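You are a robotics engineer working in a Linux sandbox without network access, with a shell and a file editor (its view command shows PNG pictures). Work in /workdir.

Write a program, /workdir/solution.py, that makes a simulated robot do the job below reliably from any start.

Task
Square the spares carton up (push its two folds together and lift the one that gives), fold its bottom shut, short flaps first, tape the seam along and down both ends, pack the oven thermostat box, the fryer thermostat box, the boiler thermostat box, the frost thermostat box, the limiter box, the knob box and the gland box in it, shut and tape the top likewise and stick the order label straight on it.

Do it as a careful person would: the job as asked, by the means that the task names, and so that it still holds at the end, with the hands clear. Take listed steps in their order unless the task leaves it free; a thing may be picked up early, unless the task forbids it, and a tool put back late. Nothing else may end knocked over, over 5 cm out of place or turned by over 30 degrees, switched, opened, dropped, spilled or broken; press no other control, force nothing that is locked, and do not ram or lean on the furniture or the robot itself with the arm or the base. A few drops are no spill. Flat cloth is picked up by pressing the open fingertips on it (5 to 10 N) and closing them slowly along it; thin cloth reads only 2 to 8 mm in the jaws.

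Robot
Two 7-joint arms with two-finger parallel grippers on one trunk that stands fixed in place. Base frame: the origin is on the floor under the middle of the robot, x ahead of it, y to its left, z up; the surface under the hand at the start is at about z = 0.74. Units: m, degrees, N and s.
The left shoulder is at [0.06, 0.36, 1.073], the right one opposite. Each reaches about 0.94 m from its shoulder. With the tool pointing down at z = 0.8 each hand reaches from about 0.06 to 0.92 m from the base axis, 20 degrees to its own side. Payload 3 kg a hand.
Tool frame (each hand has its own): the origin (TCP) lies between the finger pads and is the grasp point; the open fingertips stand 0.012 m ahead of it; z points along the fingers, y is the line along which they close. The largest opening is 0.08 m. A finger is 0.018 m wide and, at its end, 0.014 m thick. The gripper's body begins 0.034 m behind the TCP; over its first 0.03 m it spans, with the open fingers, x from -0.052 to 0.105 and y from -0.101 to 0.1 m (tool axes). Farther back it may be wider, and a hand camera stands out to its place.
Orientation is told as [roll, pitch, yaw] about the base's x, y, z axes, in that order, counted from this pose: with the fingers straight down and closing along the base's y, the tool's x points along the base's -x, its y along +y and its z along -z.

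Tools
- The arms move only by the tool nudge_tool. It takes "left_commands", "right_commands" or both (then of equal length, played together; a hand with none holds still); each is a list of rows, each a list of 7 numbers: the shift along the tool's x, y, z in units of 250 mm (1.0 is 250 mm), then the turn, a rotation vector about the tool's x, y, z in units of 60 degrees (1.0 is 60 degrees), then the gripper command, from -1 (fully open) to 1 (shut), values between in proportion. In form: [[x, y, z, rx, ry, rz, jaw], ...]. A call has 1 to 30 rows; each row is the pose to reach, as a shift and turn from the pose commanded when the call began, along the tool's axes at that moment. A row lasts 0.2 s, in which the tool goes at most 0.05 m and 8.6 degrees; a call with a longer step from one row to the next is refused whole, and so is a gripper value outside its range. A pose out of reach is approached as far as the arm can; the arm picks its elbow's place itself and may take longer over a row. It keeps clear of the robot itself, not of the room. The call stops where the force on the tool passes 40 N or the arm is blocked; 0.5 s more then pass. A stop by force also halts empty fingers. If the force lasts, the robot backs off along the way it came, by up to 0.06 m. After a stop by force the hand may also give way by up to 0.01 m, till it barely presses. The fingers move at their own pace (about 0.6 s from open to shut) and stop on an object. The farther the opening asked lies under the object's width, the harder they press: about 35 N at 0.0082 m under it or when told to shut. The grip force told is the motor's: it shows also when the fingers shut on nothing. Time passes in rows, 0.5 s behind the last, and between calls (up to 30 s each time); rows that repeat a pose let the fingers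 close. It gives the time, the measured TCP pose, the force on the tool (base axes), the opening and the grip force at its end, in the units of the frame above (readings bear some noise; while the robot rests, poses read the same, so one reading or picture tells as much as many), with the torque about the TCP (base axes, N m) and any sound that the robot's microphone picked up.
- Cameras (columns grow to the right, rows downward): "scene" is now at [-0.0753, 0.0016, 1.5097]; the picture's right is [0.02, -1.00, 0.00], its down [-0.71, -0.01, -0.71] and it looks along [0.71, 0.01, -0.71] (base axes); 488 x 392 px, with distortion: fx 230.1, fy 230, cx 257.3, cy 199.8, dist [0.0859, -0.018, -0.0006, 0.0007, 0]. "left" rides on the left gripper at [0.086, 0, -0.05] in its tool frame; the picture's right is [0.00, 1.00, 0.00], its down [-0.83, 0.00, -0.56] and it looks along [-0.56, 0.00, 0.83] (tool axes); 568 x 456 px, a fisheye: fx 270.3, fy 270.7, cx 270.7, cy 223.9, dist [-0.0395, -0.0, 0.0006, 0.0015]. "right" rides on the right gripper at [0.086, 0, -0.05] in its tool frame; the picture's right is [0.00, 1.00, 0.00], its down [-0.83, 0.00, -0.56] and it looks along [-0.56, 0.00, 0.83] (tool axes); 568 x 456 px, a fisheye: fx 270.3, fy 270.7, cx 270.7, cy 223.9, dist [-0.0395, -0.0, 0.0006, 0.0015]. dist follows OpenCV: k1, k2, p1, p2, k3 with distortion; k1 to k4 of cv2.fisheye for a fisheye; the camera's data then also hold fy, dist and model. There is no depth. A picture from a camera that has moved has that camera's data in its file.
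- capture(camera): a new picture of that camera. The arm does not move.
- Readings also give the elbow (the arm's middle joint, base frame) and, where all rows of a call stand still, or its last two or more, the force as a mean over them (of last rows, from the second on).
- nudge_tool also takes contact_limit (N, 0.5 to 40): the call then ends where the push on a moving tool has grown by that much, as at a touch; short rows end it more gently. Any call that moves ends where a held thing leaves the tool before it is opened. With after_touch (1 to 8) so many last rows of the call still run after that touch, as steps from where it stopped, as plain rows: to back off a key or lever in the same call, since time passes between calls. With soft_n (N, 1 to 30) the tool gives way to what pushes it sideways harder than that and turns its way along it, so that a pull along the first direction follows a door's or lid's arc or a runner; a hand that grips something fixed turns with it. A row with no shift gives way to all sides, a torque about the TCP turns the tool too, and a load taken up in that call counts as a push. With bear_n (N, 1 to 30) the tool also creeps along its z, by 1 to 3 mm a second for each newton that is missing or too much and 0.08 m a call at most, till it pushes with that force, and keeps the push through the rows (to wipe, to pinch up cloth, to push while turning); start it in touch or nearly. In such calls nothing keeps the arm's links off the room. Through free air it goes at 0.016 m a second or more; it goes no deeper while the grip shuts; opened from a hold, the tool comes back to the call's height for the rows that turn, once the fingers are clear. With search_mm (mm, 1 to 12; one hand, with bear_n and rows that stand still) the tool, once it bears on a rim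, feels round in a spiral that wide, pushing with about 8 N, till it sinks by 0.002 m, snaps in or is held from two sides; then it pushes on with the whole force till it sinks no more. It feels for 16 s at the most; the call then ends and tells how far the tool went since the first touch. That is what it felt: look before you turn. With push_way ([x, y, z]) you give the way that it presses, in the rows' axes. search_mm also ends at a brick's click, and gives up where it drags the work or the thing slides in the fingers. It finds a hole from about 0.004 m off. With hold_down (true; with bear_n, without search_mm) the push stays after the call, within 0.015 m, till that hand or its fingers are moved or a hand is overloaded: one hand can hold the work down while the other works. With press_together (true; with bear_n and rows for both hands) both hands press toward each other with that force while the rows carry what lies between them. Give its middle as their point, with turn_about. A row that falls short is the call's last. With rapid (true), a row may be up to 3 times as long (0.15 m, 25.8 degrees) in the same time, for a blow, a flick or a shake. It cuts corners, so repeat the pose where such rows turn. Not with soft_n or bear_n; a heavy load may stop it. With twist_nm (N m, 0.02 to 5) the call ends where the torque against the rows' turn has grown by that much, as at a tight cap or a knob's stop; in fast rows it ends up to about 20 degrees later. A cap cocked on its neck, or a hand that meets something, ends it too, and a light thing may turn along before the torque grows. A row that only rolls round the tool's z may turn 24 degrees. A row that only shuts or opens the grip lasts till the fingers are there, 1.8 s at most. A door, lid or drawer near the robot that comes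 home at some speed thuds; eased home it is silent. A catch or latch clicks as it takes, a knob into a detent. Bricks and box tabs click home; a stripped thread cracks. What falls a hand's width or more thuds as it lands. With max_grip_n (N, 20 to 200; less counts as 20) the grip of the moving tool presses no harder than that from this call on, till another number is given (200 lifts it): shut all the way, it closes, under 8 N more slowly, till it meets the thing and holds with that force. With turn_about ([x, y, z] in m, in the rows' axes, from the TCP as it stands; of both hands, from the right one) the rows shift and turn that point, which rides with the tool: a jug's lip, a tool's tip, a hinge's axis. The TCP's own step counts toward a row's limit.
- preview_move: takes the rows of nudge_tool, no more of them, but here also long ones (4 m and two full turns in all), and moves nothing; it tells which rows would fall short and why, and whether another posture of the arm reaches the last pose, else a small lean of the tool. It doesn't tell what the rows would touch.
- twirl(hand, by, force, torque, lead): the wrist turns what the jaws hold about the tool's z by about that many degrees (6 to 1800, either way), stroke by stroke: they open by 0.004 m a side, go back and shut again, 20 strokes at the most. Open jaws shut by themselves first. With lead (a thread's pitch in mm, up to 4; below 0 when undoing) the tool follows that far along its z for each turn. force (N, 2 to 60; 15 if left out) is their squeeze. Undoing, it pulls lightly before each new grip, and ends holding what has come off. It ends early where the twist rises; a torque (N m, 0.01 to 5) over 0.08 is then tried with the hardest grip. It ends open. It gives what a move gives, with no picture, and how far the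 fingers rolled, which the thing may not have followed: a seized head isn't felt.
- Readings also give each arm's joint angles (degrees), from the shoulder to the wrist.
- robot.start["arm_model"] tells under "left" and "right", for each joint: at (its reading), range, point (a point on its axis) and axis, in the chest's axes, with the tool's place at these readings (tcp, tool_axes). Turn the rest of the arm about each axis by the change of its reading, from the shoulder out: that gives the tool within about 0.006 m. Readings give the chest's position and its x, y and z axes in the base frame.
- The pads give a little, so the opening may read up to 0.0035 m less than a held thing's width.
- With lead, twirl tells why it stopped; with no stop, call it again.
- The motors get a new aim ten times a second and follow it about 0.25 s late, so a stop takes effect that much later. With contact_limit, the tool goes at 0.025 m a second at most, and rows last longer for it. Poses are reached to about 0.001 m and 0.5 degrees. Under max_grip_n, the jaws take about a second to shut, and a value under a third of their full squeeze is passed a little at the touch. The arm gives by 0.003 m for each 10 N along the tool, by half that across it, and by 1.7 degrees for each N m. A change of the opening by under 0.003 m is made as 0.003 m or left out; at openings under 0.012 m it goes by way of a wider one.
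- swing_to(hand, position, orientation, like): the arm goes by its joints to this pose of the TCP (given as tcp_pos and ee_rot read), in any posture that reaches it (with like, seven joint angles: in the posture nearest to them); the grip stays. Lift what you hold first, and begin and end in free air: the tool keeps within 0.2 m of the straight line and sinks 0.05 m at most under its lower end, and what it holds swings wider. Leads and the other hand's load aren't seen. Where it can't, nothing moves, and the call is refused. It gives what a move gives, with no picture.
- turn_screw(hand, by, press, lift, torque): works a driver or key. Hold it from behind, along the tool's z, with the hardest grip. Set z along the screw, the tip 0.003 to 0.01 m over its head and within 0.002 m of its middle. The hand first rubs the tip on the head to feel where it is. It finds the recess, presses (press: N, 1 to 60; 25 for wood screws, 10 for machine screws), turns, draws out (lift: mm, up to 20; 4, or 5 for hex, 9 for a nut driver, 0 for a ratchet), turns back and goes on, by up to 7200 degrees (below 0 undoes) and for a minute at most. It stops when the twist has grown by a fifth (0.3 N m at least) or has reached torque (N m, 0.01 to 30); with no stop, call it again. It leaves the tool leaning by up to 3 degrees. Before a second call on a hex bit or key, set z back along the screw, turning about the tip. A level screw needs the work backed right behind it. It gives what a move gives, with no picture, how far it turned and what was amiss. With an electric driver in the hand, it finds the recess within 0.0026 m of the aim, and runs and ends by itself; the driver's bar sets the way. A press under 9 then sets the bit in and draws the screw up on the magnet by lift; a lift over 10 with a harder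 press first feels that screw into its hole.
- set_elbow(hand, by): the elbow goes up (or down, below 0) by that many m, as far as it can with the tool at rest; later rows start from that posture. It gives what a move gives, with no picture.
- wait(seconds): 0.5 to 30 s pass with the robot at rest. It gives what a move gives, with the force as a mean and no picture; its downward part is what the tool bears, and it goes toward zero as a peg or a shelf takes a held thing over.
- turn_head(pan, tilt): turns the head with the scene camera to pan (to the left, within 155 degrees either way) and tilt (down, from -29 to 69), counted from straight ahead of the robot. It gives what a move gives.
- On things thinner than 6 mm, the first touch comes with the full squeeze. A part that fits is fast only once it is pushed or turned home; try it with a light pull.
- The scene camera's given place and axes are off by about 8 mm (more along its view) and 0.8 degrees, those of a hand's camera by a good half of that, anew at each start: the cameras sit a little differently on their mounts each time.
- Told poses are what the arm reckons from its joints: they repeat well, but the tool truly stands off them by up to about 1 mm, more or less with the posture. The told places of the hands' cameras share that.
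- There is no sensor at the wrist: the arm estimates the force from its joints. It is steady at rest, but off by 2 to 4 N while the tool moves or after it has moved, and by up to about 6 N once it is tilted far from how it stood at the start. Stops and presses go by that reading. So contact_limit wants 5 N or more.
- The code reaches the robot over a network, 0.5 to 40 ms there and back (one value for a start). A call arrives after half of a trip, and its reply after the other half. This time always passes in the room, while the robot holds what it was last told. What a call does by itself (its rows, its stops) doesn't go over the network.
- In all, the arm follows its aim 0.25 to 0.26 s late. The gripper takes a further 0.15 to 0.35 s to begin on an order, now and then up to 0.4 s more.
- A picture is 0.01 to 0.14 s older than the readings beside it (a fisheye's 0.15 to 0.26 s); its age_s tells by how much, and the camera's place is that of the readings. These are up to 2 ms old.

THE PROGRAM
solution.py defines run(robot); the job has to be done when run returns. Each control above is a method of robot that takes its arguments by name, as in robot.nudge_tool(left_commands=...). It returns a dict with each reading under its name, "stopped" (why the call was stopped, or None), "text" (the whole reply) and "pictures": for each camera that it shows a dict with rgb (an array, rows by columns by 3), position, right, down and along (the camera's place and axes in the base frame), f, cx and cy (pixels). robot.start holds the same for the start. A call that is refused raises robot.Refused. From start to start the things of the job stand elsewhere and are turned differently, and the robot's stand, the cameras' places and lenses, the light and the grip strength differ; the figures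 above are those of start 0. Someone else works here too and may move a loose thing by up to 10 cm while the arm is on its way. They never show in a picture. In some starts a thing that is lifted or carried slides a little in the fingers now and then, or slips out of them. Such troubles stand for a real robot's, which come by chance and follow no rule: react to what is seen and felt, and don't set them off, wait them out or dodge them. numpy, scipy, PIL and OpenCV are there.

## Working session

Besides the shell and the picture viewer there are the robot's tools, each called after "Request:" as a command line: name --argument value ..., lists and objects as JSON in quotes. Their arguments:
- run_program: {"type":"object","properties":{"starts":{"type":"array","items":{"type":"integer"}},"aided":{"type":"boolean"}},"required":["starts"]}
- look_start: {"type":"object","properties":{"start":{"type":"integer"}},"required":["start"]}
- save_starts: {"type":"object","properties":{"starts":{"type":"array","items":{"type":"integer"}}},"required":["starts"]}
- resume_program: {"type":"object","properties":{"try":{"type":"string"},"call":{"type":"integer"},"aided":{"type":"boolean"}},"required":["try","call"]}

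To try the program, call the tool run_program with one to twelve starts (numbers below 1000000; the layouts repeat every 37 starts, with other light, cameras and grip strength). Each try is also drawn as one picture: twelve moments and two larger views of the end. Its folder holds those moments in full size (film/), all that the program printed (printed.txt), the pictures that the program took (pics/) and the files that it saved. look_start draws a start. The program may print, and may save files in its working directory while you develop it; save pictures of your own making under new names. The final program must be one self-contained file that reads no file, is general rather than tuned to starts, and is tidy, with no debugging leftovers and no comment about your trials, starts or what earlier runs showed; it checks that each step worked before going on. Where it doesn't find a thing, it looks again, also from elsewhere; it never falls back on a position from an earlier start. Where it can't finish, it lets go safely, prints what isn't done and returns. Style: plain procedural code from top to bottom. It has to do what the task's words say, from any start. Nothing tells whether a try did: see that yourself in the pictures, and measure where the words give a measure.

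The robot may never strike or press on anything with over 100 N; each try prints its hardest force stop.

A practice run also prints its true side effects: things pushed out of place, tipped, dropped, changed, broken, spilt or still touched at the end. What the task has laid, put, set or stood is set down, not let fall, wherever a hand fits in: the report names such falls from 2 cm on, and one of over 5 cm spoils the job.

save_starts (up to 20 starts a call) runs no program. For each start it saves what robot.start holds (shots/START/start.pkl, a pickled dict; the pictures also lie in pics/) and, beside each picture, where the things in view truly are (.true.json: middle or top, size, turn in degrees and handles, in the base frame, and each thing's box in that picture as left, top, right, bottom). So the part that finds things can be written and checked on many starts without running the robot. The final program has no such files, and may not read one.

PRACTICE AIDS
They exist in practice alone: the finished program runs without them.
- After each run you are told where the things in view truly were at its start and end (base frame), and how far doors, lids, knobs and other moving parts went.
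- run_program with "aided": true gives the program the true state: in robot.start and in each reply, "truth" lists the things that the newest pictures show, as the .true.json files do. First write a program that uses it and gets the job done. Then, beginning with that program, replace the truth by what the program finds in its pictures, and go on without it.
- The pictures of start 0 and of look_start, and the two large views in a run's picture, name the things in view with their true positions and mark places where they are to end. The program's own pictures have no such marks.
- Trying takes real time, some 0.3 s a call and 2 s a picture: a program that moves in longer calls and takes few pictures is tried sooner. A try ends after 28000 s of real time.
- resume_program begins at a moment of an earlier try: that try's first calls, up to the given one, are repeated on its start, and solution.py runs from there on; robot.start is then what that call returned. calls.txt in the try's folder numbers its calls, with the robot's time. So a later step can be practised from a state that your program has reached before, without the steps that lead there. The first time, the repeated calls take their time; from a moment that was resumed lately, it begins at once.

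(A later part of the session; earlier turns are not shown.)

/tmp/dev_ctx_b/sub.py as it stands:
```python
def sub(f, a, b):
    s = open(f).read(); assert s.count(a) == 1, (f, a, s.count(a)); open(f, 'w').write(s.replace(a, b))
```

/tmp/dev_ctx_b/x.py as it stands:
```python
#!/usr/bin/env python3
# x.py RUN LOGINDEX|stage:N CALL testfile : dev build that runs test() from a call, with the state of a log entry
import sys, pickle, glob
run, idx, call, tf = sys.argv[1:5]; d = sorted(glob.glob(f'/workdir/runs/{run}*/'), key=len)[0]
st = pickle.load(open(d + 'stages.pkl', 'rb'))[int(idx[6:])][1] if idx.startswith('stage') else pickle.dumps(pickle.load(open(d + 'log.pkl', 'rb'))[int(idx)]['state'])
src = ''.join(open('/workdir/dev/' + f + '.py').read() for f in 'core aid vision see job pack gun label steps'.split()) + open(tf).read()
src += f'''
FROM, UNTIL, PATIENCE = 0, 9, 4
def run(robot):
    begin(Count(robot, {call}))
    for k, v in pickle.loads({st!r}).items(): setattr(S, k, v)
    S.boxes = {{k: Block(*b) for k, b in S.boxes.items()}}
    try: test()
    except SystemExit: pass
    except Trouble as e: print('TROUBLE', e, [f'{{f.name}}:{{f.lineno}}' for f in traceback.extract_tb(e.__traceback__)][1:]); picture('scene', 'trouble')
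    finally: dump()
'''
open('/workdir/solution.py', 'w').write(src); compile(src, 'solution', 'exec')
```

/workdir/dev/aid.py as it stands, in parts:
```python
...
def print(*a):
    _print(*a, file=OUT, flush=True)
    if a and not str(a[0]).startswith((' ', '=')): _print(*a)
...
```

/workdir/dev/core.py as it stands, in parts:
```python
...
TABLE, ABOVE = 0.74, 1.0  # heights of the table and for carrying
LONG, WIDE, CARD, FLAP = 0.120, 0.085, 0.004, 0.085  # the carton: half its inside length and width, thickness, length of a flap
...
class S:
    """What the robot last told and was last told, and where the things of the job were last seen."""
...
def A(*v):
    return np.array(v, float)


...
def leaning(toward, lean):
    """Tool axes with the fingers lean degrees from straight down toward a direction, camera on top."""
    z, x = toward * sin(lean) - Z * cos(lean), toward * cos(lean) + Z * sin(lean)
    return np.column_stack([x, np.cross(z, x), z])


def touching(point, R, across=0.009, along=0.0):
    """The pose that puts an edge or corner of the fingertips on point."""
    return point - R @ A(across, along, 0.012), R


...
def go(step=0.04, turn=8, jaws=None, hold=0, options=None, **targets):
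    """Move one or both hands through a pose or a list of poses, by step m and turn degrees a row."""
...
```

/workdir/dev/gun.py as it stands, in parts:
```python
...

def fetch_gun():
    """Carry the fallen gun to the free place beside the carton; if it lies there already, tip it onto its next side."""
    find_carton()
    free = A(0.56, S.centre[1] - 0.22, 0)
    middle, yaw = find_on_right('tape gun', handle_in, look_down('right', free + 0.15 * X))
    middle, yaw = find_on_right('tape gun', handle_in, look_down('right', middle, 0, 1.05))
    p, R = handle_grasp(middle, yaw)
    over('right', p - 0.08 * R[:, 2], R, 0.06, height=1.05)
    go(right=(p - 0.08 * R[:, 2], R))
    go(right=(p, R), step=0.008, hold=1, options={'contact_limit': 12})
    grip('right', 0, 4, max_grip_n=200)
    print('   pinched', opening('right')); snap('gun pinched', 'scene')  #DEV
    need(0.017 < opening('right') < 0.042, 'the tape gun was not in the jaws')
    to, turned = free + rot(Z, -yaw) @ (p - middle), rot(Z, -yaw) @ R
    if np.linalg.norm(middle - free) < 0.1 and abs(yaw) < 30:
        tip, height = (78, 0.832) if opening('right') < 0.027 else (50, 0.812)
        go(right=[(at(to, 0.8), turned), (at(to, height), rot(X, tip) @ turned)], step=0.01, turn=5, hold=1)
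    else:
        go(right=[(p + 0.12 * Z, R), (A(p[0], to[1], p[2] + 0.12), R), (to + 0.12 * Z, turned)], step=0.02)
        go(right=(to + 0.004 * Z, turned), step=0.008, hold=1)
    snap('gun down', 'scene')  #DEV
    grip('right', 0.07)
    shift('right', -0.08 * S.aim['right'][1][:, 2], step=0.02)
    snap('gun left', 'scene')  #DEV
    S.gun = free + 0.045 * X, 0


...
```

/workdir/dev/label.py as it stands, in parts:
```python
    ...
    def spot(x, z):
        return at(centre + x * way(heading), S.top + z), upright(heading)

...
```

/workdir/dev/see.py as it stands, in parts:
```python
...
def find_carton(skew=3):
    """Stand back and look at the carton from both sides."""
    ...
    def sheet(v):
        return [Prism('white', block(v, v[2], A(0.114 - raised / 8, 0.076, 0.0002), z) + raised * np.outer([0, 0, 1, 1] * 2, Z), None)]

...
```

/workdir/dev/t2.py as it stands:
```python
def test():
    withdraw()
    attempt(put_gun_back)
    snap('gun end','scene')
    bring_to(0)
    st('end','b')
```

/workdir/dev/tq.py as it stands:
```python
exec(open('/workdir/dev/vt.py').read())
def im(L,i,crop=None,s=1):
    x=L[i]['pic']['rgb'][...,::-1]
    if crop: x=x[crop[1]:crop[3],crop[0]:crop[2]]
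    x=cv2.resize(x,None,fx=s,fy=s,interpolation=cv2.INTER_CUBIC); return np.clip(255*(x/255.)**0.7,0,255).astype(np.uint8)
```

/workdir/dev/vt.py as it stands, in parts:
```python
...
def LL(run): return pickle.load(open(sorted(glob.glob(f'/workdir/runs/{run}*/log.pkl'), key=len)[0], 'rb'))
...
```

```bash
cd /workdir/dev; cat vision.py; cat label.py; cat head.py; cat aid.py | head -150
```

```text
# ---------------------------------------------------------------- seeing

PAINTS = {'red': (-15, 13, 0.42), 'orange': (15, 37, 0.7), 'yellow': (39, 66, 0.66),  # hue from, to; least saturation in the shade
          'green': (111, 155, 0.48), 'blue': (200, 240, 0.38), 'purple': (250, 324, 0.24)}
Prism = namedtuple('Prism', 'colour corners edges')  # corners: one end face, then the other; edges: those to use, or None for all
Fit = namedtuple('Fit', 'values share')  # share: how much of the outline was seen where it should be


def blur(image, sigma):
    return cv2.GaussianBlur(image, (0, 0), sigma)


def view_of(camera, picture):
    rgb = blur(np.float32(picture['rgb'] * S.gains.get(camera, 1) / 255), 0.6)
    return SimpleNamespace(camera=camera, lens=picture, rgb=rgb, hsv=cv2.cvtColor(rgb, cv2.COLOR_RGB2HSV), masks={})


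def look(*cameras):
    replies = [S.robot.capture(camera=camera) for camera in cameras]
    for camera, reply in zip(cameras, replies): record(camera, reply)  #DEV
    return [view_of(camera, reply['pictures'][camera]) for camera, reply in zip(cameras, replies)]


def look_down(hand, p, yaw=0, height=1.14):
    """The view of an upright hand from above p."""
    over(hand, p, upright(yaw), 0.08, height=height)
    grip(hand, 0.08, 1)
    return look(hand)


def placed(view, mounts=None):
    """The camera's place and axes, corrected for how it sits on its mount."""
    mount = (mounts or S.mounts).get(view.camera, np.zeros(6))
    axes = np.column_stack([view.lens[key] for key in ('right', 'down', 'along')])
    return view.lens['position'] + axes @ mount[:3], axes @ cv2.Rodrigues(mount[3:])[0]


def project(view, points, mounts=None):
    (eye, axes), lens = placed(view, mounts), view.lens
    q, k = (points - eye) @ axes, lens['dist']
    if lens['model'] == 'fisheye':
        off = np.hypot(q[..., 0], q[..., 1]) + 1e-9
        t = np.arctan2(off, q[..., 2])
        xy = q[..., :2] * (t * np.polyval([*k[3::-1], 1], t * t) / off)[..., None]
    else:
        a, b = np.moveaxis(np.clip(q[..., :2] / np.maximum(q[..., 2:], 1e-3), -1.4, 1.4), -1, 0)
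        r = a * a + b * b
        s = np.polyval([k[4], k[1], k[0], 1], r)
        xy = np.stack([a * s + 2 * k[2] * a * b + k[3] * (r + 2 * a * a), b * s + 2 * k[3] * a * b + k[2] * (r + 2 * b * b)], -1)
    return xy * A(lens['f'], lens['fy']) + A(lens['cx'], lens['cy'])


def in_sight(view, uv):
    """Which pixels lie in the picture and, for a hand's camera, within its round and clear of the palm."""
    rows, columns = view.rgb.shape[:2]
    inside = (uv > 3).all(-1) & (uv < (columns - 4, rows - 4)).all(-1)
    if view.camera == 'scene':
        return inside
    return inside & (np.linalg.norm(uv - (view.lens['cx'], view.lens['cy']), axis=-1) < 0.99 * view.lens['f']) & (uv[..., 1] < 0.82 * rows)


def sample(image, uv):
    return cv2.remap(image, uv.astype(np.float32), None, cv2.INTER_LINEAR)


def grid(area, z, step):
    """Points at height z all over an area (x from, to, y from, to)."""
    x, y = np.meshgrid(np.arange(*area[:2], step), np.arange(*area[2:], step))
    return np.stack([x, y, np.full_like(x, z)], -1)


def matching(view, low, high, pale):
    """How well each pixel keeps to a range of hues and a least saturation, from 0 to 1."""
    hue, saturation, value = np.moveaxis(view.hsv, -1, 0)
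    pale = np.minimum(pale, 0.26 * np.percentile(value, 99) / (value + 0.001))  # colours look paler in the glare of a lamp
    margins = [((high - low) / 2 - np.abs(near(hue - (low + high) / 2, 0))) / 6, (saturation - pale) / 0.1, (value - 0.06) / 0.03]
    return np.clip(0.5 + np.min(margins, axis=0), 0, 1).astype(np.float32)


def card_mask(view):
    """What is brown, and as brown as the carton in the middle of the table looks in this light."""
    match, uv = matching(view, 10, 48, 0.33), project(view, grid((0.5, 0.8, -0.2, 0.2), TABLE + 0.02, 0.01))
    card = sample(view.hsv, uv)[in_sight(view, uv) & (sample(match, uv) > 0.5)]
    if len(card) > 10:
        offset = view.hsv - np.median(card, axis=0) * np.float32((1, 0.72, 1))
        match = np.minimum(match, np.clip(0.5 + np.minimum((9 - offset[..., 0]) / 6, offset[..., 1] / 0.1), 0, 1))
    return match


def paint_mask(view, paint):
    """What has this paint; a label counts with the paint round it."""
    match = matching(view, *PAINTS[paint])
    blobs = cv2.morphologyEx(np.uint8(match > 0.5), cv2.MORPH_CLOSE, np.ones((3, 3)))
    for hull in map(cv2.convexHull, cv2.findContours(blobs, cv2.RETR_LIST, cv2.CHAIN_APPROX_SIMPLE)[0]):
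        if cv2.arcLength(hull, True) < 0.4 * view.lens['f'] / (view.lens['position'][2] - TABLE - 0.04):
            cv2.fillPoly(match, [hull], 1)
    return match


def mask(view, colour):
    """How well each pixel matches a colour; white counts in doublings of brightness."""
    if colour not in view.masks:
        view.masks[colour] = (paint_mask(view, colour) if colour in PAINTS else card_mask(view) if colour == 'card'
                              else np.log2(view.rgb.min(2) + 0.04))
    return view.masks[colour]


def block(centre, yaw, size, z=TABLE):
    """The corners of a block that stands at height z."""
    foot = at(centre, z) + (A((1, -1, 0), (1, 1, 0), (-1, 1, 0), (-1, -1, 0)) * size / 2) @ rot(Z, yaw).T
    return np.vstack([foot, foot + size[2] * Z])


def outline(view, corners):
    """The edges of a prism that bound it in the picture, as pairs of corner numbers."""
    count, eye, middle = len(corners) // 2, placed(view)[0], corners.mean(0)
    ring, axis = np.arange(count), corners[count] - corners[0]
    normals = np.cross(corners[(ring + 1) % count] - corners[ring], axis)
    normals *= np.sign(((corners[ring] - middle) * normals).sum(1))[:, None]
    front = ((eye - corners[ring]) * normals).sum(1) > 0
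    ends = (eye - corners[0]) @ axis < 0, (eye - corners[count]) @ axis > 0
    return ([(i + end * count, (i + 1) % count + end * count) for end in (0, 1) for i in ring if front[i] != ends[end]]
            + [(i, i + count) for i in ring if front[i] != front[i - 1]])


def edge_marks(view, prism, radius):
    """Points of a prism's outline (as weights of its corners), the outward normals, and where along them the picture has that edge."""
    uv, weights = project(view, prism.corners), []
    for i, j in outline(view, prism.corners):
        if prism.edges is None or (i, j) in prism.edges:
            count = int(np.clip(np.linalg.norm(uv[i] - uv[j]) / 4, 1, 30))
            for t in 0.05 + 0.9 * (np.arange(count) + 0.5) / count:
                weights.append([(1 - s) * np.eye(len(uv))[i] + s * np.eye(len(uv))[j] for s in (t, t + 0.01)])
    weights = np.reshape(weights, (-1, 2, len(uv)))
    weights = weights[in_sight(view, project(view, weights[:, 0] @ prism.corners))]
    if not len(weights):
        return weights[:, 0], np.zeros((0, 2)), np.zeros(0), 0
    here, ahead = np.moveaxis(project(view, weights @ prism.corners), 1, 0)
    normals = (ahead - here)[:, ::-1] * (1, -1)
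    inside = project(view, 0.99 * weights[:, 0] @ prism.corners + 0.01 * prism.corners.mean(0)) - here
    normals *= (-np.sign((normals * inside).sum(1)) / (np.linalg.norm(normals, axis=1) + 1e-9))[:, None]
    offsets = np.arange(-radius - 3, radius + 3.1, 0.5)
    line = here[:, None] + offsets[:, None] * normals[:, None]
    drop = correlate1d(sample(mask(view, prism.colour), line), [1, 1, 1, 1, 1, 0, 0, 0, -1, -1, -1, -1, -1], axis=1) / 5
    best = np.argmax(np.where(np.abs(offsets) <= radius, drop - 0.15 * np.abs(offsets) / radius, -1), axis=1)
    steep = np.square(np.gradient(sample(view.rgb, line), axis=1)).sum(2) ** 2 * (np.abs(offsets - offsets[best][:, None]) <= 2) + 1e-20
    spots = (here * normals).sum(1) + steep @ offsets / steep.sum(1)
    found = drop[np.arange(len(best)), best] > 0.35
    return weights[found, 0], normals[found], spots[found], len(found)


def fit(views, model, start, spread, reach=0.02, fine=0.002, mounts=lambda values: {}):
    """Adjust a model's values, from start and by about spread, to edges found within reach of its outline and at last within fine."""
    values = np.array(start, float)
    scales = [view.lens['f'] / np.linalg.norm(model(values)[0].corners.mean(0) - view.lens['position']) for view in views]

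    def misses(values):
        prisms = model(values)
        return np.concatenate([((project(view, weights @ prisms[k].corners, mounts(values)) * normals).sum(1) - spots) / radius
                               for view, k, radius, weights, normals, spots, _ in marks])

    for within in (reach, reach / 2, reach / 4, fine):
        S.mounts.update(mounts(values))
        radii = [max(3, round(within * scale)) for scale in scales]
        marks = [(view, k, radius, *edge_marks(view, prism, radius))
                 for view, radius in zip(views, radii) for k, prism in enumerate(model(values))]
        for strict in (1.5, 3, 4):
            miss = misses(values)
            slopes = np.column_stack([misses(values + 1e-3 * step) - miss for step in np.diag(spread)]) / 1e-3
            trust = 9 / (1 + (strict * miss) ** 2)
            pull = slopes.T @ (trust * miss) + (values - start) / spread
            values = values - spread * np.linalg.solve(slopes.T * trust @ slopes + np.eye(len(values)), pull)
    S.mounts.update(mounts(values))
    return Fit(values, (np.abs(misses(values)) < 0.5).sum() / max(12, sum(mark[-1] for mark in marks)))


def best_fit(views, model, starts, spread, reach=0.02, enough=1, fine=0.002):
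    """The best of the fits from several starts, or the first that is good enough."""
    best = Fit(None, -1)
    for start in starts:
        best = max(best, fit(views, model, start, spread, reach, fine), key=lambda found: found.share)
        if best.share > enough:
            break
    return best


def patches(views, colour, z, size, area, count=3, other=()):
    """The middles of the patches of about this size that stand out most in a colour, at height z in an area.
    What has one of the other colours is left out."""
    points, match, found = grid(area, z, 0.004), 0, []
    for view in views:
        uv = project(view, points)
        seen = in_sight(view, uv).astype(np.float32)
        for paint in other:
            seen *= sample(mask(view, paint), uv) < 0.5
        shown = seen * sample(mask(view, colour), uv)
        inner, outer = (blur(shown, sigma) / (blur(seen, sigma) + 1e-6) for sigma in (size / 0.016, size / 0.006))
        match = match + (inner - outer) * blur(seen, size / 0.016)
    while len(found) < count and match.max() > 0.06:
        found.append(at(points.reshape(-1, 3)[match.argmax()], 0))
        match[np.linalg.norm(points - at(found[-1], z), axis=-1) < size] = 0
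    return found


# ---------------------------------------------------------------- the label

LABEL_GRIP = A(-0.052, -0.030, 0)  # where it is pinched, from its middle


def sideways(heading, dip):
    """Tool axes of a hand that points along heading, dip degrees down, and closes from above and below."""
    z, x = way(heading) * cos(dip) - Z * sin(dip), way(heading + 90)
    return np.column_stack([x, np.cross(z, x), z])


def label_pinch():
    """Where the label is pinched, and at what angle to its length: as nearly across it as the arm reaches."""
    centre, heading = S.label
    p = at(centre, LABEL_Z + 0.005) + rot(Z, heading) @ LABEL_GRIP
    return p, next((angle for angle in (75, 68, 61) if posture('right', p + 0.015 * X, sideways(heading + angle, 33)) is not None), 54)


def take_label():
    """Pinch the corner that stands out from the feeder and peel the label off."""
    _, heading = S.label = find_on_right('label', label_in, look_down('right', *S.label, 0.98))
    p, angle = label_pinch()
    before, R = p - 0.035 * way(heading + 25), sideways(heading + angle, 33)
    print('   pinch', angle)  #DEV
    go(right=[(at(S.aim['right'][0], 1.02), S.aim['right'][1]), (at(before, 1.0), R)], jaws={'right': 0.03})
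    settle('right')
    go(right=(before, R), step=0.03)
    go(right=(p, R), step=0.01, hold=1)
    lb('in')  #DEV
    grip('right', 0, 3, max_grip_n=20)
    lb('shut')  #DEV
    go(right=[(p + 0.035 * Z, R), (p + 0.105 * Z + 0.02 * way(heading), R), (p + 0.145 * Z + 0.02 * way(heading), R)], step=0.005)
    lb('up')  #DEV


def on_flap_middle(x, y, z):
    """A point counted from the middle of the right top flap, x along the seam."""
    return at(S.centre, S.top) + rot(Z, near(S.yaw, 0, 180)) @ A(x, y - WIDE / 2, z)


def lay_label():
    """Lower the label until its far end lies on the right flap; lift and turn it until it is seen to lie straight."""
    _, angle = label_pinch()
    heading = near(S.yaw, 0, 180) - 1.7  # it swings left as it is let go
    target = on_flap_middle(0.003, 0.005 - 0.0004 * (75 - angle), 0)  # the palm has to stay clear of the wall
    p, R = target + 0.022 * Z + rot(Z, heading) @ LABEL_GRIP, sideways(heading + angle - 1, 0)
    go(right=[(at(S.aim['right'][0], 1.0), S.aim['right'][1]), (at(p - 0.12 * R[:, 2], 1.0), R)])
    settle('right')
    go(right=(p + 0.05 * Z, R), step=0.03)
    over('left', on_flap_middle(0.05, 0.03, 0), upright(heading), height=1.06)
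    for _ in range(4):
        go(right=[(p + 0.03 * Z, R), (p, R)], step=0.005, hold=2)
        seen = label_in(look('left'), S.top + 0.006, around(target, 0.08), 0.016)
        need(seen, 'the label is not in the fingers')
        print('   laid', mm(seen[0] - target), round(seen[1] - heading, 1))  #DEV
        if abs(heading - seen[1]) < 1.5 and np.linalg.norm((target - seen[0])[:2]) < 0.005:
            return
        shift('right', 0.03 * Z, step=0.005)
        turn = rot(Z, heading - seen[1])
        p, R = at(target + turn @ (p - seen[0]), p[2]), turn @ R
    go(right=[(p + 0.03 * Z, R), (p, R)], step=0.005, hold=2)


def let_label_go():
    """Hold the label's far half down with two fingertips and draw the other hand off it."""
    (p, R), heading = S.aim['right'], near(S.yaw, 0, 180)
    P = leaning(way(heading - 90), 25)

    def thumb(z):
        return touching(on_flap_middle(0.03, 0.013, z), P, -0.009)

    go(left=[(on_flap_middle(0.03, 0.1, 0.2), S.aim['left'][1]), thumb(0.1)], jaws={'left': 0.025})
    settle('left')
    go(left=thumb(0.02), step=0.02)
    go(left=thumb(-0.003), step=0.005, hold=1)
    lb('pressed')  #DEV
    grip('right', 0.013)
    go(right=(p + 0.006 * Z, R), jaws={'right': 0.02}, hold=3)
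    lb('open')  #DEV
    go(right=(p + 0.008 * Z - 0.036 * R[:, 2], R), step=0.004)
    lb('out')  #DEV
    go(right=[(p + up * Z - back * R[:, 2], R) for up, back in ((0.04, 0.06), (0.14, 0.16))], step=0.03)
    shift('left', 0.03 * Z, step=0.01)


def label_on_carton():
    find_carton()
    return label_in(look_down('left', S.centre - 0.04 * X, 0, 1.05), S.top, around(S.centre, 0.1))


def press_label(centre, heading):
    """Press the label on along its middle and then along its sides; wiping would drag the carton."""
    def spot(x, z):
        return at(centre + x * way(heading), S.top + z), upright(heading)

    go(left=spot(0.046, 0.04), jaws={'left': 0})
    for width, direction in ((0, -1), (0.04, 1)):
        dabs = product(direction * np.linspace(-0.044, 0.044, 5), (0.02, 0.016, 0.012, 0.009, 0.009, 0.02, 0.02))
        go(left=[spot(*dab) for dab in dabs], jaws={'left': width}, step=0.024)
"""Make up the spares carton, pack the seven boxes in it, tape it shut and label it.

The steps are listed in STEPS at the end. Things are found by fitting their outlines to the pictures. Each step checks
its own work, and is begun again from a fresh look when something has slipped or been moved. Units: m and degrees.
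"""


import pickle, traceback
OUT = open('log.txt', 'w')
_print = print
def print(*a):
    _print(*a, file=OUT, flush=True)
    if a and not str(a[0]).startswith((' ', '=')): _print(*a)
LOG, TRUE, TAG, QUIET, LOUD = [], {}, [""], True, ("end", "taped", "flipped", "done", "turned")
def aided(): return 'truth' in S.robot.start
def record(camera, reply):
    import sys
    t = reply.get('truth') or []
    if isinstance(t, dict): t = t.get('things', t)
    if getattr(S, 'stamp', None) != round(S.reply['clock'], 1): TRUE.clear(); S.stamp = round(S.reply['clock'], 1)
    TRUE.update({x['name']: x for x in t}); f = sys._getframe(2)
    while f.f_code.co_name in ('look', 'look_down', '<listcomp>'): f = f.f_back
    LOG.append({'cam': camera, 'tag': TAG[0] or f.f_code.co_name, 'pic': reply['pictures'][camera], 'truth': t, 'pose': {h: pose(h) for h in SIDE}, 'open': {h: opening(h) for h in SIDE}, 'state': state(), 'call': S.robot.n}); TAG[0] = ''
def picture(camera, tag): TAG[0] = tag; record(camera, S.robot.capture(camera=camera))
def dump(): pickle.dump(LOG, open('log.pkl', 'wb'))
def mm(v): return '[' + ' '.join(f'{1000 * x:.0f}' for x in v) + ']'
def qq(): return 'qL' + str(np.round(S.reply['left_joint angles']).astype(int)).replace('  ', ' ') + ' qR' + str(np.round(S.reply['right_joint angles']).astype(int)).replace('  ', ' ')
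def angles():
    a = {''.join(w[0] for w in n[14:].split()): t['now'] for n, t in TRUE.items() if n.startswith('spares carton') and 'now' in t}
    a['th'] = a.get('lw') or a.get('rw') or 180 - a.get('bw', 180)
    return a
def st(tag, which=''):
    if QUIET and tag not in LOUD: return
    TRUE.clear(); picture('scene', tag)
    g = lambda v: '[' + ' '.join(f'{x:.0f}' for x in v) + ']'
    a = angles(); c = TRUE.get('spares carton inside', {}); f = TRUE.get('spares carton', {})
    print('  ', tag, 'F', g(S.reply['left_ft_force']), g(S.reply['right_ft_force']), 'lag', mm(lag('left')), mm(lag('right')), f"th={a['th']:.0f}",
          ' '.join(f'{k}={a[k]:.0f}' for k in ([n + which + 'f' for n in 'lrfb'] if which else []) if k in a), mm(c.get('top', f.get('centre', []))), c.get('yaw', f.get('yaw')))
def true_carton():
    th = angles()['th'] or 90
    if 'spares carton inside' in TRUE:
        c = TRUE['spares carton inside']; up = 1 if c['top'][2] > 0.85 else -1; u = way(c['yaw']); n = up * np.cross(Z, u)
        return at(A(*c['top']) - 0.085 * n + 0.085 * (cos(th) * u + sin(th) * n), 0), c['yaw'], th
    c = TRUE['spares carton']; up = 1 if c['centre'][2] > 0.84 else -1; u = way(c['yaw']); n = up * np.cross(Z, u)
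    return at(A(*c['centre']) + 0.002 * n + 0.085 * (cos(th) * u + sin(th) * n), 0), c['yaw'], th
def chk_carton(f):
    out = f'   carton {mm(S.centre[:2] - S.spot[:2])} {near(S.yaw, 45, 180):.1f} sk{f.values[3]:.0f} {f.share:.2f}'
    if 'spares carton inside' in TRUE or 'spares carton' in TRUE:
        c, yaw, th = true_carton(); out += f' err {mm(S.centre[:2] - c[:2])} {near(S.yaw - yaw, 0, 180):.1f}'
    print(out)
def chk_flat():
    c = TRUE.get('spares carton inside'); out = f'   flat {mm(S.flat[:2])} {S.flat[2]:.1f}'
    if c: u = way(c['yaw']); out += f" err {mm(S.flat[:2] - (A(*c['top']) + 0.045 * np.cross(Z, u) + 0.085 * u)[:2])} {S.flat[2] - c['yaw']:.1f}"
    print(out)
def chk_flaps(an):
    a = angles(); print('   flaps', np.round(an), {k: round(v) for k, v in a.items() if k[1:] == 'bt'[S.top < 0.9] + 'f'})
def chk_box(name, share, b, tol):
    t = TRUE.get(name + ' box')
    if b is None: print('   BOX', name, 'none'); return
    d, a = (b.centre[:2] - t['centre'][:2], near(b.yaw - t['yaw'], 0, 90 if name == 'knob' else 180)) if t else (np.zeros(2), 0)
    if share < 0.7 or np.abs(d).max() > tol or abs(a) > 3 or b.size != BOXES[name][1:]: print('   BOX', name, f'{share:.2f}', mm(b.centre[:2]), 'err', mm(d), f'{a:.0f}', b.size != BOXES[name][1:], t and t['tilt'], len(LOG) - 1)
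def chk_gun(f):
    t = TRUE.get('red tape gun'); print('   gun', mm(f.values[:2]), f'{f.values[2]:.1f} {f.share:.2f}', t and ('err ' + mm(f.values[:2] - (A(*t['centre']) + rot(Z, t['yaw']) @ A(-0.042, -0.017, 0))[:2]) + f" {f.values[2] - t['yaw']:.1f}"))
def chk_label(f):
    t = TRUE.get('order label'); print('   label', mm(f.values[:2]), f'{f.values[2]:.1f} {f.share:.2f}', t and ('err ' + mm(f.values[:2] - t['centre'][:2]) + f" {near(f.values[2] - t['yaw'] - 90, 0, 180):.1f}"))
def snap(tag, cam):
    if not aided(): return
    TRUE.clear(); picture(cam, tag); gun_truth(tag)
def gun_truth(tag):
    t = TRUE.get('red tape gun'); p, R = pose('right')
    if t and tag.startswith('gun'): print('  ', tag, mm(BRACE @ R.T @ (t['centre'] - p)), t['yaw'], t['tilt'], opening('right'))
def show_boxes():
    if len(S.boxes) in (0, 3):
        TRUE.clear(); picture('left', 'inside')
        print('  ', ' '.join(f"{k[:3]}{mm(t['centre'] - S.centre)}{near(t['yaw'], 90, 180):.0f}/{t['tilt']}" for k, t in TRUE.items() if k.endswith(' box') and np.linalg.norm(at(t['centre'], 0) - S.centre) < 0.14))
def lb(tag):
    pass
def finale():
    TRUE.clear(); picture('scene', 'final')
    over('left', at(S.centre + A(0.2, 0.1, 0), 0), upright(-30), height=1.0); picture('left', 'final'); park()
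    if aided():
        c, yaw, th = true_carton(); t = TRUE.get('order label') or next((x for e in LOG[::-1] for x in e['truth'] if x['name'] == 'order label'))
        print('   FINAL label', mm(rot(Z, -near(yaw, 0, 180)) @ (t['centre'] - c)), near(t['yaw'] - 90 - yaw, 0, 180), t['tilt'], 'troubles', getattr(S, 'troubles', 0), 't', round(S.reply['clock']), 'calls', S.robot.n)
class Count:
    def __init__(s, robot, n): s.r, s.n = robot, n
    def __getattr__(s, k):
        v = getattr(s.r, k)
        if k in ('start', 'Refused'): return v
        def f(**a):
            out = v(**a); s.n += 1; return out
        return f
KEYS = ('gains', 'mounts', 'corner', 'flat', 'spot', 'centre', 'yaw', 'top', 'gun', 'label', 'boxes', 'piles', 'home', 'armed')
def state():
    import copy
    d = {k: copy.deepcopy(getattr(S, k)) for k in KEYS}; d['boxes'] = {k: tuple(b) for k, b in d['boxes'].items()}; return d
STAGES = {}
def dev_stage(index):
    if index == FROM and STATE:
        for k, v in pickle.loads(STATE).items(): setattr(S, k, v)
        S.boxes = {k: Block(*b) for k, b in S.boxes.items()}
    if FROM <= index <= UNTIL:
        print('==', index, STEPS[index][0], 'call', S.robot.n, 't', round(S.reply['clock'])); STAGES[index] = S.robot.n, pickle.dumps(state()); pickle.dump(STAGES, open('stages.pkl', 'wb'))
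    return FROM <= index < UNTIL
def dev_trouble(e):
    print('   TROUBLE call', S.robot.n, 't', round(S.reply['clock']), [f'{f.name}:{f.lineno}' for f in traceback.extract_tb(e.__traceback__)][1:-2], qq()); picture('scene', 'trouble')
    S.troubles = getattr(S, 'troubles', 0) + 1
    if S.troubles > PATIENCE: raise SystemExit
def tails():
    stand_back(0.17 * X); picture('left', 'far'); stand_back(-0.2 * X); picture('left', 'near')
```

```bash
cd /workdir/dev; cat > /tmp/q.py <<'E'
exec(open('/workdir/dev/tq.py').read())
L=LL('116_start303')
for i,e in enumerate(L): print(i,e['cam'],e['tag'],e['call'],[ (t['centre'],t['yaw'],t['tilt']) for t in e['truth'] if t['name']=='red tape gun'])
sheet([im(L,i) for i in range(0,8)],4)
E
python3 /tmp/q.py; cat /workdir/runs/116_start303/calls.txt | sed -n 140,180p | cut -c1-200
```

```text
0 right find_gun 154 []
1 right find_on_right 157 []
2 right find_on_right 161 []
3 right find_on_right 164 []
4 left find_carton 167 []
5 right find_carton 167 []
6 right fetch_gun 170 []
7 right fetch_gun 173 []
8 scene trouble 174 []
9 right find_gun 181 []
10 right find_on_right 184 []
11 right find_on_right 187 []
12 right find_on_right 190 []
13 left find_carton 193 []
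14 right find_carton 193 []
15 right fetch_gun 196 []
16 right fetch_gun 199 []
17 scene trouble 200 []
18 right find_gun 207 []
19 right find_on_right 210 []
20 right find_on_right 213 []
21 right find_on_right 216 []
22 left find_carton 219 []
23 right find_carton 219 []
24 right fetch_gun 222 []
25 right fetch_gun 225 []
26 scene trouble 226 []
27 scene trouble 231 []
140 273.5 s nudge_tool
141 274.8 s nudge_tool
142 277.4 s nudge_tool
143 279.5 s nudge_tool
144 279.5 s capture
145 282.0 s nudge_tool
146 285.6 s nudge_tool
147 287.6 s wait
148 288.7 s nudge_tool
149 289.4 s nudge_tool
150 290.6 s nudge_tool
151 291.3 s nudge_tool
152 295.6 s nudge_tool
153 296.3 s nudge_tool
154 296.4 s capture
155 299.8 s nudge_tool
156 300.6 s nudge_tool
157 300.6 s capture
158 303.6 s nudge_tool
159 305.1 s swing_to
160 305.8 s nudge_tool
161 305.8 s capture
162 308.9 s nudge_tool
163 309.6 s nudge_tool
164 309.6 s capture
165 316.6 s nudge_tool
166 316.6 s capture
167 316.7 s capture
168 323.4 s nudge_tool
169 324.2 s nudge_tool
170 324.2 s capture
171 326.4 s nudge_tool
172 327.2 s nudge_tool
173 327.2 s capture
174 327.6 s capture
175 328.7 s nudge_tool
176 329.4 s nudge_tool
177 330.6 s nudge_tool
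178 331.3 s nudge_tool
179 334.4 s nudge_tool
180 335.2 s nudge_tool
```

View /workdir/view/a.png

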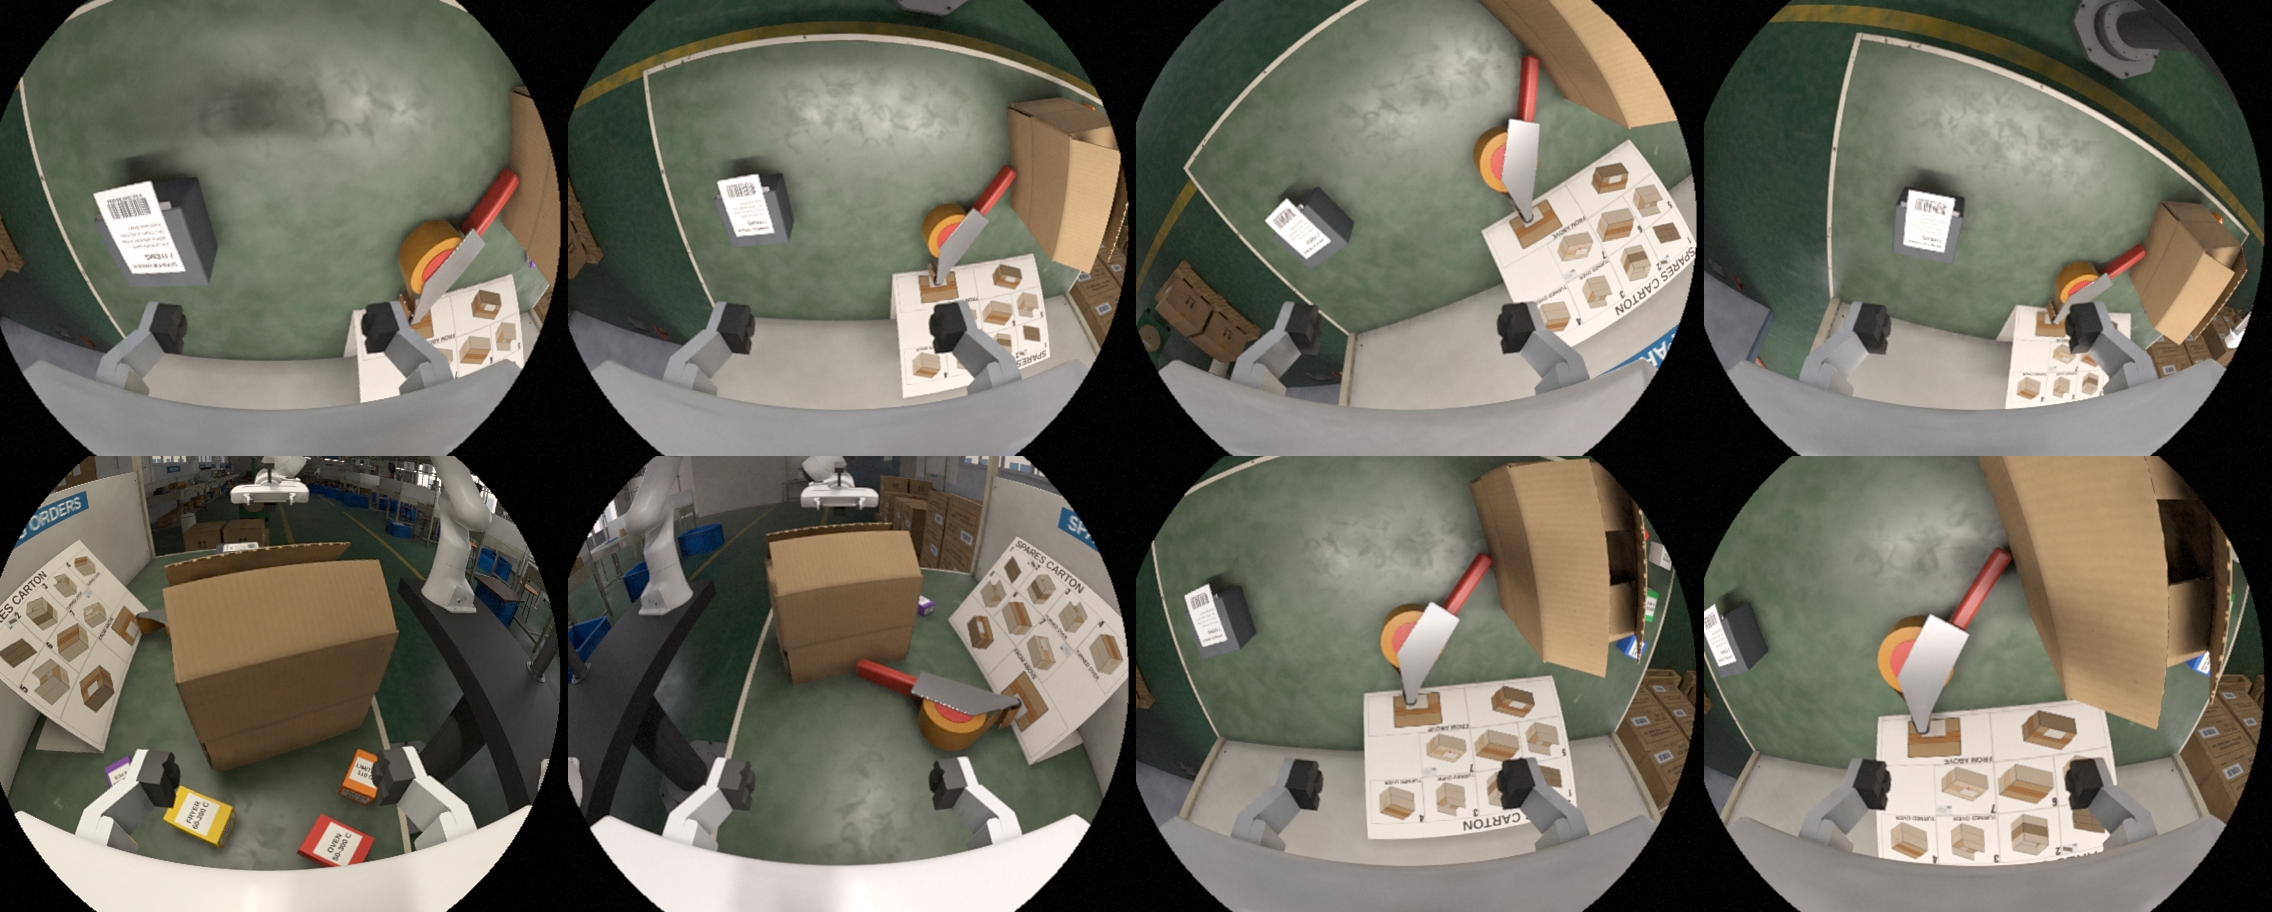

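```bash
cd /workdir/dev; cat > /tmp/q.py <<'E'
exec(open('/workdir/dev/tq.py').read())
L=LL('116_start303')
print([t['name'] for t in L[6]['truth']])
E
python3 /tmp/q.py
cat > /tmp/e.py <<'E'
from sub import sub
sub('gun.py','''def fetch_gun():
    """Carry the fallen gun to the free place beside the carton; if it lies there already, tip it onto its next side."""
    find_carton()
    free = A(0.56, S.centre[1] - 0.22, 0)
''','''def push_carton_off():
    find_carton()
    (x, y, _), to, low = S.centre, S.spot[1] + 0.15, S.top - 0.015
    push = (y - 0.17, ABOVE), (y - 0.17, low), (to - WIDE - CARD, low), (to - 0.2, ABOVE)
    go(right=[touching(A(x, *place), leaning(Y, 55)) for place in push], jaws={'right': 0.06}, step=0.015)
    S.centre = A(x, to, 0)
    st('turned')  #DEV


def fetch_gun():
    """Make room and carry the fallen gun there; if it lies there already, tip it onto its next side."""
    if S.centre[1] < S.spot[1] + 0.13:
        push_carton_off()
    free = A(0.56, S.spot[1] - 0.12, 0)
''')
E
cat sub.py; PYTHONPATH=. python3 /tmp/e.py; ./x.py 115_start303 34 147 t2.py
```

```text
['spares carton', 'oven thermostat box', 'spares carton inside', 'fryer thermostat box', 'boiler thermostat box', 'frost thermostat box', 'limiter box', 'knob box', 'gland box', 'order label', 'spares carton back bottom flap', 'spares carton back wall', 'spares carton right bottom flap', 'spares carton front bottom flap', 'spares carton right wall', 'spares carton back top flap']
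def sub(f, a, b):
    s = open(f).read(); assert s.count(a) == 1, (f, a, s.count(a)); open(f, 'w').write(s.replace(a, b))
```

Request:
resume_program --try "115_start303" --call 147 --aided true

```text
start 303: the program ran to its end; ended at 591 s after 195 calls; force stops 0; side effects: none; picture: runs/117_start303/film.png
truly, at the start (base frame, m): oven thermostat box middle [0.563, 0.313, 0.76], turned -123.0 degrees; spares carton inside top [0.603, 0.015, 0.828], turned -90.0 degrees; fryer thermostat box middle [0.726, 0.273, 0.76], turned -109.0 degrees; boiler thermostat box middle [0.815, 0.405, 0.76], turned 167.0 degrees; frost thermostat box middle [0.703, 0.408, 0.76], turned -89.0 degrees; limiter box middle [0.868, 0.119, 0.758], turned 18.0 degrees; knob box middle [0.854, 0.034, 0.761], turned -57.0 degrees; gland box middle [0.849, 0.233, 0.755], turned 37.0 degrees; order label middle [0.732, -0.523, 0.815], turned -83.0 degrees; spares carton back wall middle [0.647, -0.155, 0.752], turned to 178.0 degrees (shut 90.0, open 0.0); spares carton back bottom flap middle [0.554, -0.155, 0.752], turned to 0.0 degrees (shut 90.0, open 0.0); spares carton back top flap middle [0.741, -0.155, 0.752], turned to 0.0 degrees (shut 90.0, open 0.0); red tape gun middle [0.669, -0.361, 0.769], turned 0.0 degrees; spares carton front bottom flap middle [0.554, 0.015, 0.742], turned to 0.0 degrees (shut 90.0, open 0.0); spares carton front top flap middle [0.742, 0.014, 0.742], turned to 0.0 degrees (shut 90.0, open 0.0); spares carton left wall middle [0.648, 0.05, 0.749], turned to 2.0 degrees (shut 90.0, open 0.0)
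truly, at the end (base frame, m): spares carton middle [0.637, -0.096, 0.876], turned 0.0 degrees; oven thermostat box middle [0.563, 0.313, 0.76], turned -123.0 degrees; spares carton inside top [0.637, -0.009, 0.921], turned 0.0 degrees; fryer thermostat box middle [0.732, 0.284, 0.76], turned -99.0 degrees; boiler thermostat box middle [0.815, 0.405, 0.76], turned 167.0 degrees; frost thermostat box middle [0.703, 0.408, 0.76], turned -89.0 degrees; limiter box middle [0.514, 0.253, 0.758], turned 163.0 degrees; knob box middle [0.575, 0.437, 0.761], turned -90.0 degrees; gland box middle [0.849, 0.233, 0.755], turned 37.0 degrees; order label middle [0.732, -0.523, 0.815], turned -83.0 degrees; red tape gun middle [0.669, -0.36, 0.769], turned 0.0 degrees; spares carton back wall middle [0.637, 0.078, 0.876], turned to 90.1 degrees (shut 90.0, open 0.0); spares carton back bottom flap middle [0.637, 0.049, 0.96], turned to 41.3 degrees (shut 90.0, open 0.0); spares carton front bottom flap middle [0.637, -0.067, 0.96], turned to 41.1 degrees (shut 90.0, open 0.0); label feeder middle [0.757, -0.52, 0.777], turned -83.0 degrees; spares carton back top flap middle [0.637, 0.079, 0.783], turned to -1.6 degrees (shut 90.0, open 0.0)
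truly, parts that move: spares carton back wall turns from 90 (shut) to 0 (open) degrees: 178 at the start, 90.1 to 178 on the way, 90.1 at the end; spares carton back bottom flap turns from 90 (shut) to 0 (open) degrees: 0 at the start, 0 to 41.5 on the way, 41.3 at the end; spares carton back top flap turns from 90 (shut) to 0 (open) degrees: 0 at the start, -2.1 to 0.8 on the way, -1.6 at the end; spares carton front bottom flap turns from 90 (shut) to 0 (open) degrees: 0 at the start, 0 to 41.1 on the way, 41.1 at the end; spares carton front top flap turns from 90 (shut) to 0 (open) degrees: 0 at the start, 0 to 2.2 on the way, 1.3 at the end; spares carton left wall turns from 90 (shut) to 0 (open) degrees: 2 at the start, 2 to 89.9 on the way, 89.9 at the end; spares carton right bottom flap turns from 90 (shut) to 0 (open) degrees: 86.6 at the start, 86.5 to 86.6 on the way, 86.5 at the end; spares carton right wall turns from 90 (shut) to 0 (open) degrees: 89.9 at the start, 89.9 to 89.9 on the way, 89.9 at the end
put_gun_back: stopped in row 8 (right hand): the force on the tool changed by as much as was asked; the commanded pose now lies on the row's line, as far along as the tool got
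put_gun_back: stopped in row 7 (right hand): the force on the tool changed by as much as was asked; the commanded pose now lies on the row's line, as far along as the tool got
```

```bash
cd /workdir/dev; cat /workdir/runs/117_start303/log.txt | cut -c1-220; cat > /tmp/q.py <<'E'
exec(open('/workdir/dev/tq.py').read())
L=LL('117_start303')
print([(i,e['cam'][0],e['tag'],e['call']) for i,e in enumerate(L) if e['cam']=='scene' or e['tag']=='fetch_gun'])
I=[i for i,e in enumerate(L) if e['cam']=='scene']
sheet([im(L,i,(220,90,440,290),2) for i in I[:15]],5)
E
python3 /tmp/q.py
```

```text
   settle right False [1 -1 -1]
   carton [-3 88] 19.1 sk1 0.95 err [-0 1] 0.1
   turned F [1 -4 0] [1 2 2] lag [-0 0 -0] [-0 1 0] th=90  [644 149 921] 10.0
   handle [723 -48] 150 0.84 [np.float32(0.03), np.float32(0.27)]
   handle [744 -57] 150 0.67 [np.float32(0.05), np.float32(0.22)]
   grasp 0 0.03 0 -19
put_gun_back: stopped in row 8 (right hand): the force on the tool changed by as much as was asked; the commanded pose now lies on the row's line, as far along as the tool got
   TROUBLE call 179 t 344 ['put_gun_back:1502', 'find_gun:1420', 'fetch_gun:1392', 'go:165'] qL[-11 25 -6 110 72 94 42] qR[ 31 54 -8 81 -15 37 67]
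   settle right False [1 0 2]
   handle [726 -45] 150 0.86 [np.float32(0.03), np.float32(0.27)]
   handle [722 -41] 150 0.88 [np.float32(0.01), np.float32(0.25)]
   grasp 0 0.03 0 -19
   pinched 0.0222
   gun pinched [-65 -18 7] -31.0 176 0.0222
   gun down [-67 -18 12] 0.0 179 0.0218
   gun left [-91 -16 86] 0.0 176 0.0706
   settle right False [-1 -1 0]
   handle [555 -129] 0 1.0 [np.float32(0.16), np.float32(0.0)]
   handle [602 -128] 0 0.65 [np.float32(0.19), np.float32(0.07)]
   grasp 0 0.03 0 -19
put_gun_back: stopped in row 7 (right hand): the force on the tool changed by as much as was asked; the commanded pose now lies on the row's line, as far along as the tool got
   TROUBLE call 236 t 429 ['put_gun_back:1502', 'find_gun:1420', 'fetch_gun:1392', 'go:165'] qL[-13 26 -7 108 70 97 42] qR[ 28 32 -8 124 -25  7 47]
   settle right False [2 -1 0]
   handle [559 -125] 0 1.0 [np.float32(0.16), np.float32(0.0)]
   handle [606 -124] 0 0.6 [np.float32(0.2), np.float32(0.06)]
   handle [571 -132] 2 0.88 [np.float32(0.26), np.float32(0.0)]
   grasp 0 0.03 0 -19
   pinched 0.0218
   gun pinched [-59 -17 6] 3.0 176 0.0218
   gun down [-58 -17 12] 2.0 102 0.0218
   gun left [-46 -44 77] 1.0 90 0.0698
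   settle right (array([-24.,  29.,  51., 106., -27.,  57.,  39.]), array([ 21.,  20.,   0., 107.,   0.,  53.,  21.])) [0 2 -1]
   handle [524 -136] 1 0.58 [np.float32(0.44), np.float32(0.0)]
   handle [563 -130] 13 0.63 [np.float32(0.56), np.float32(0.11)]
   handle [526 -141] 11 0.67 [np.float32(0.43), np.float32(0.0)]
   handle [532 -135] 3 0.51 [np.float32(0.49), np.float32(0.02)]
   handle [499 -144] 190 0.64 [np.float32(0.0), np.float32(0.44)]
   handle [525 -141] 11 0.7 [np.float32(0.43), np.float32(0.0)]
   grasp 0 0.03 0 -19
   pinched 0.0374
   gun pinched [-54 -12 -15] -1.0 90 0.0374
   gun down [-55 -1 4] -1.0 43 0.0339
   gun left [-61 -63 68] -17.0 0 0.0702
   settle right (array([-34.,  40.,  66., 105., -41.,  64.,  47.]), array([ 21.,  20.,   0., 107.,   0.,  53.,  21.])) [-0 0 -0]
   gun [582 -181] -16.8 0.98 err [3 0] 0.2
   gun end [-56 18 42] 0.0 0 0.0417
   carton [8 158] 9.7 sk1 0.85 err [-1 -1] -0.3
   carton [1 2] -0.0 sk1 1.00 err [-1 1] -0.0
   end F [1 -2 0] [1 2 2] lag [0 -0 0] [1 -0 -0] th=90 fbf=41 bbf=41 [637 -9 921] 0.0
[(6, 's', 'turned', 170), (7, 'r', 'fetch_gun', 173), (8, 'r', 'fetch_gun', 176), (9, 's', 'trouble', 180), (14, 'r', 'fetch_gun', 200), (15, 'r', 'fetch_gun', 203), (16, 's', 'gun pinched', 208), (17, 's', 'gun down', 211), (18, 's', 'gun left', 214), (23, 'r', 'fetch_gun', 230), (24, 'r', 'fetch_gun', 233), (25, 's', 'trouble', 237), (30, 'r', 'fetch_gun', 257), (31, 'r', 'fetch_gun', 260), (33, 's', 'gun pinched', 268), (34, 's', 'gun down', 270), (35, 's', 'gun left', 273), (40, 'r', 'fetch_gun', 289), (43, 'r', 'fetch_gun', 298), (46, 's', 'gun pinched', 309), (47, 's', 'gun down', 311), (48, 's', 'gun left', 314), (50, 's', 'gun end', 327), (55, 's', 'end', 342)]
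```

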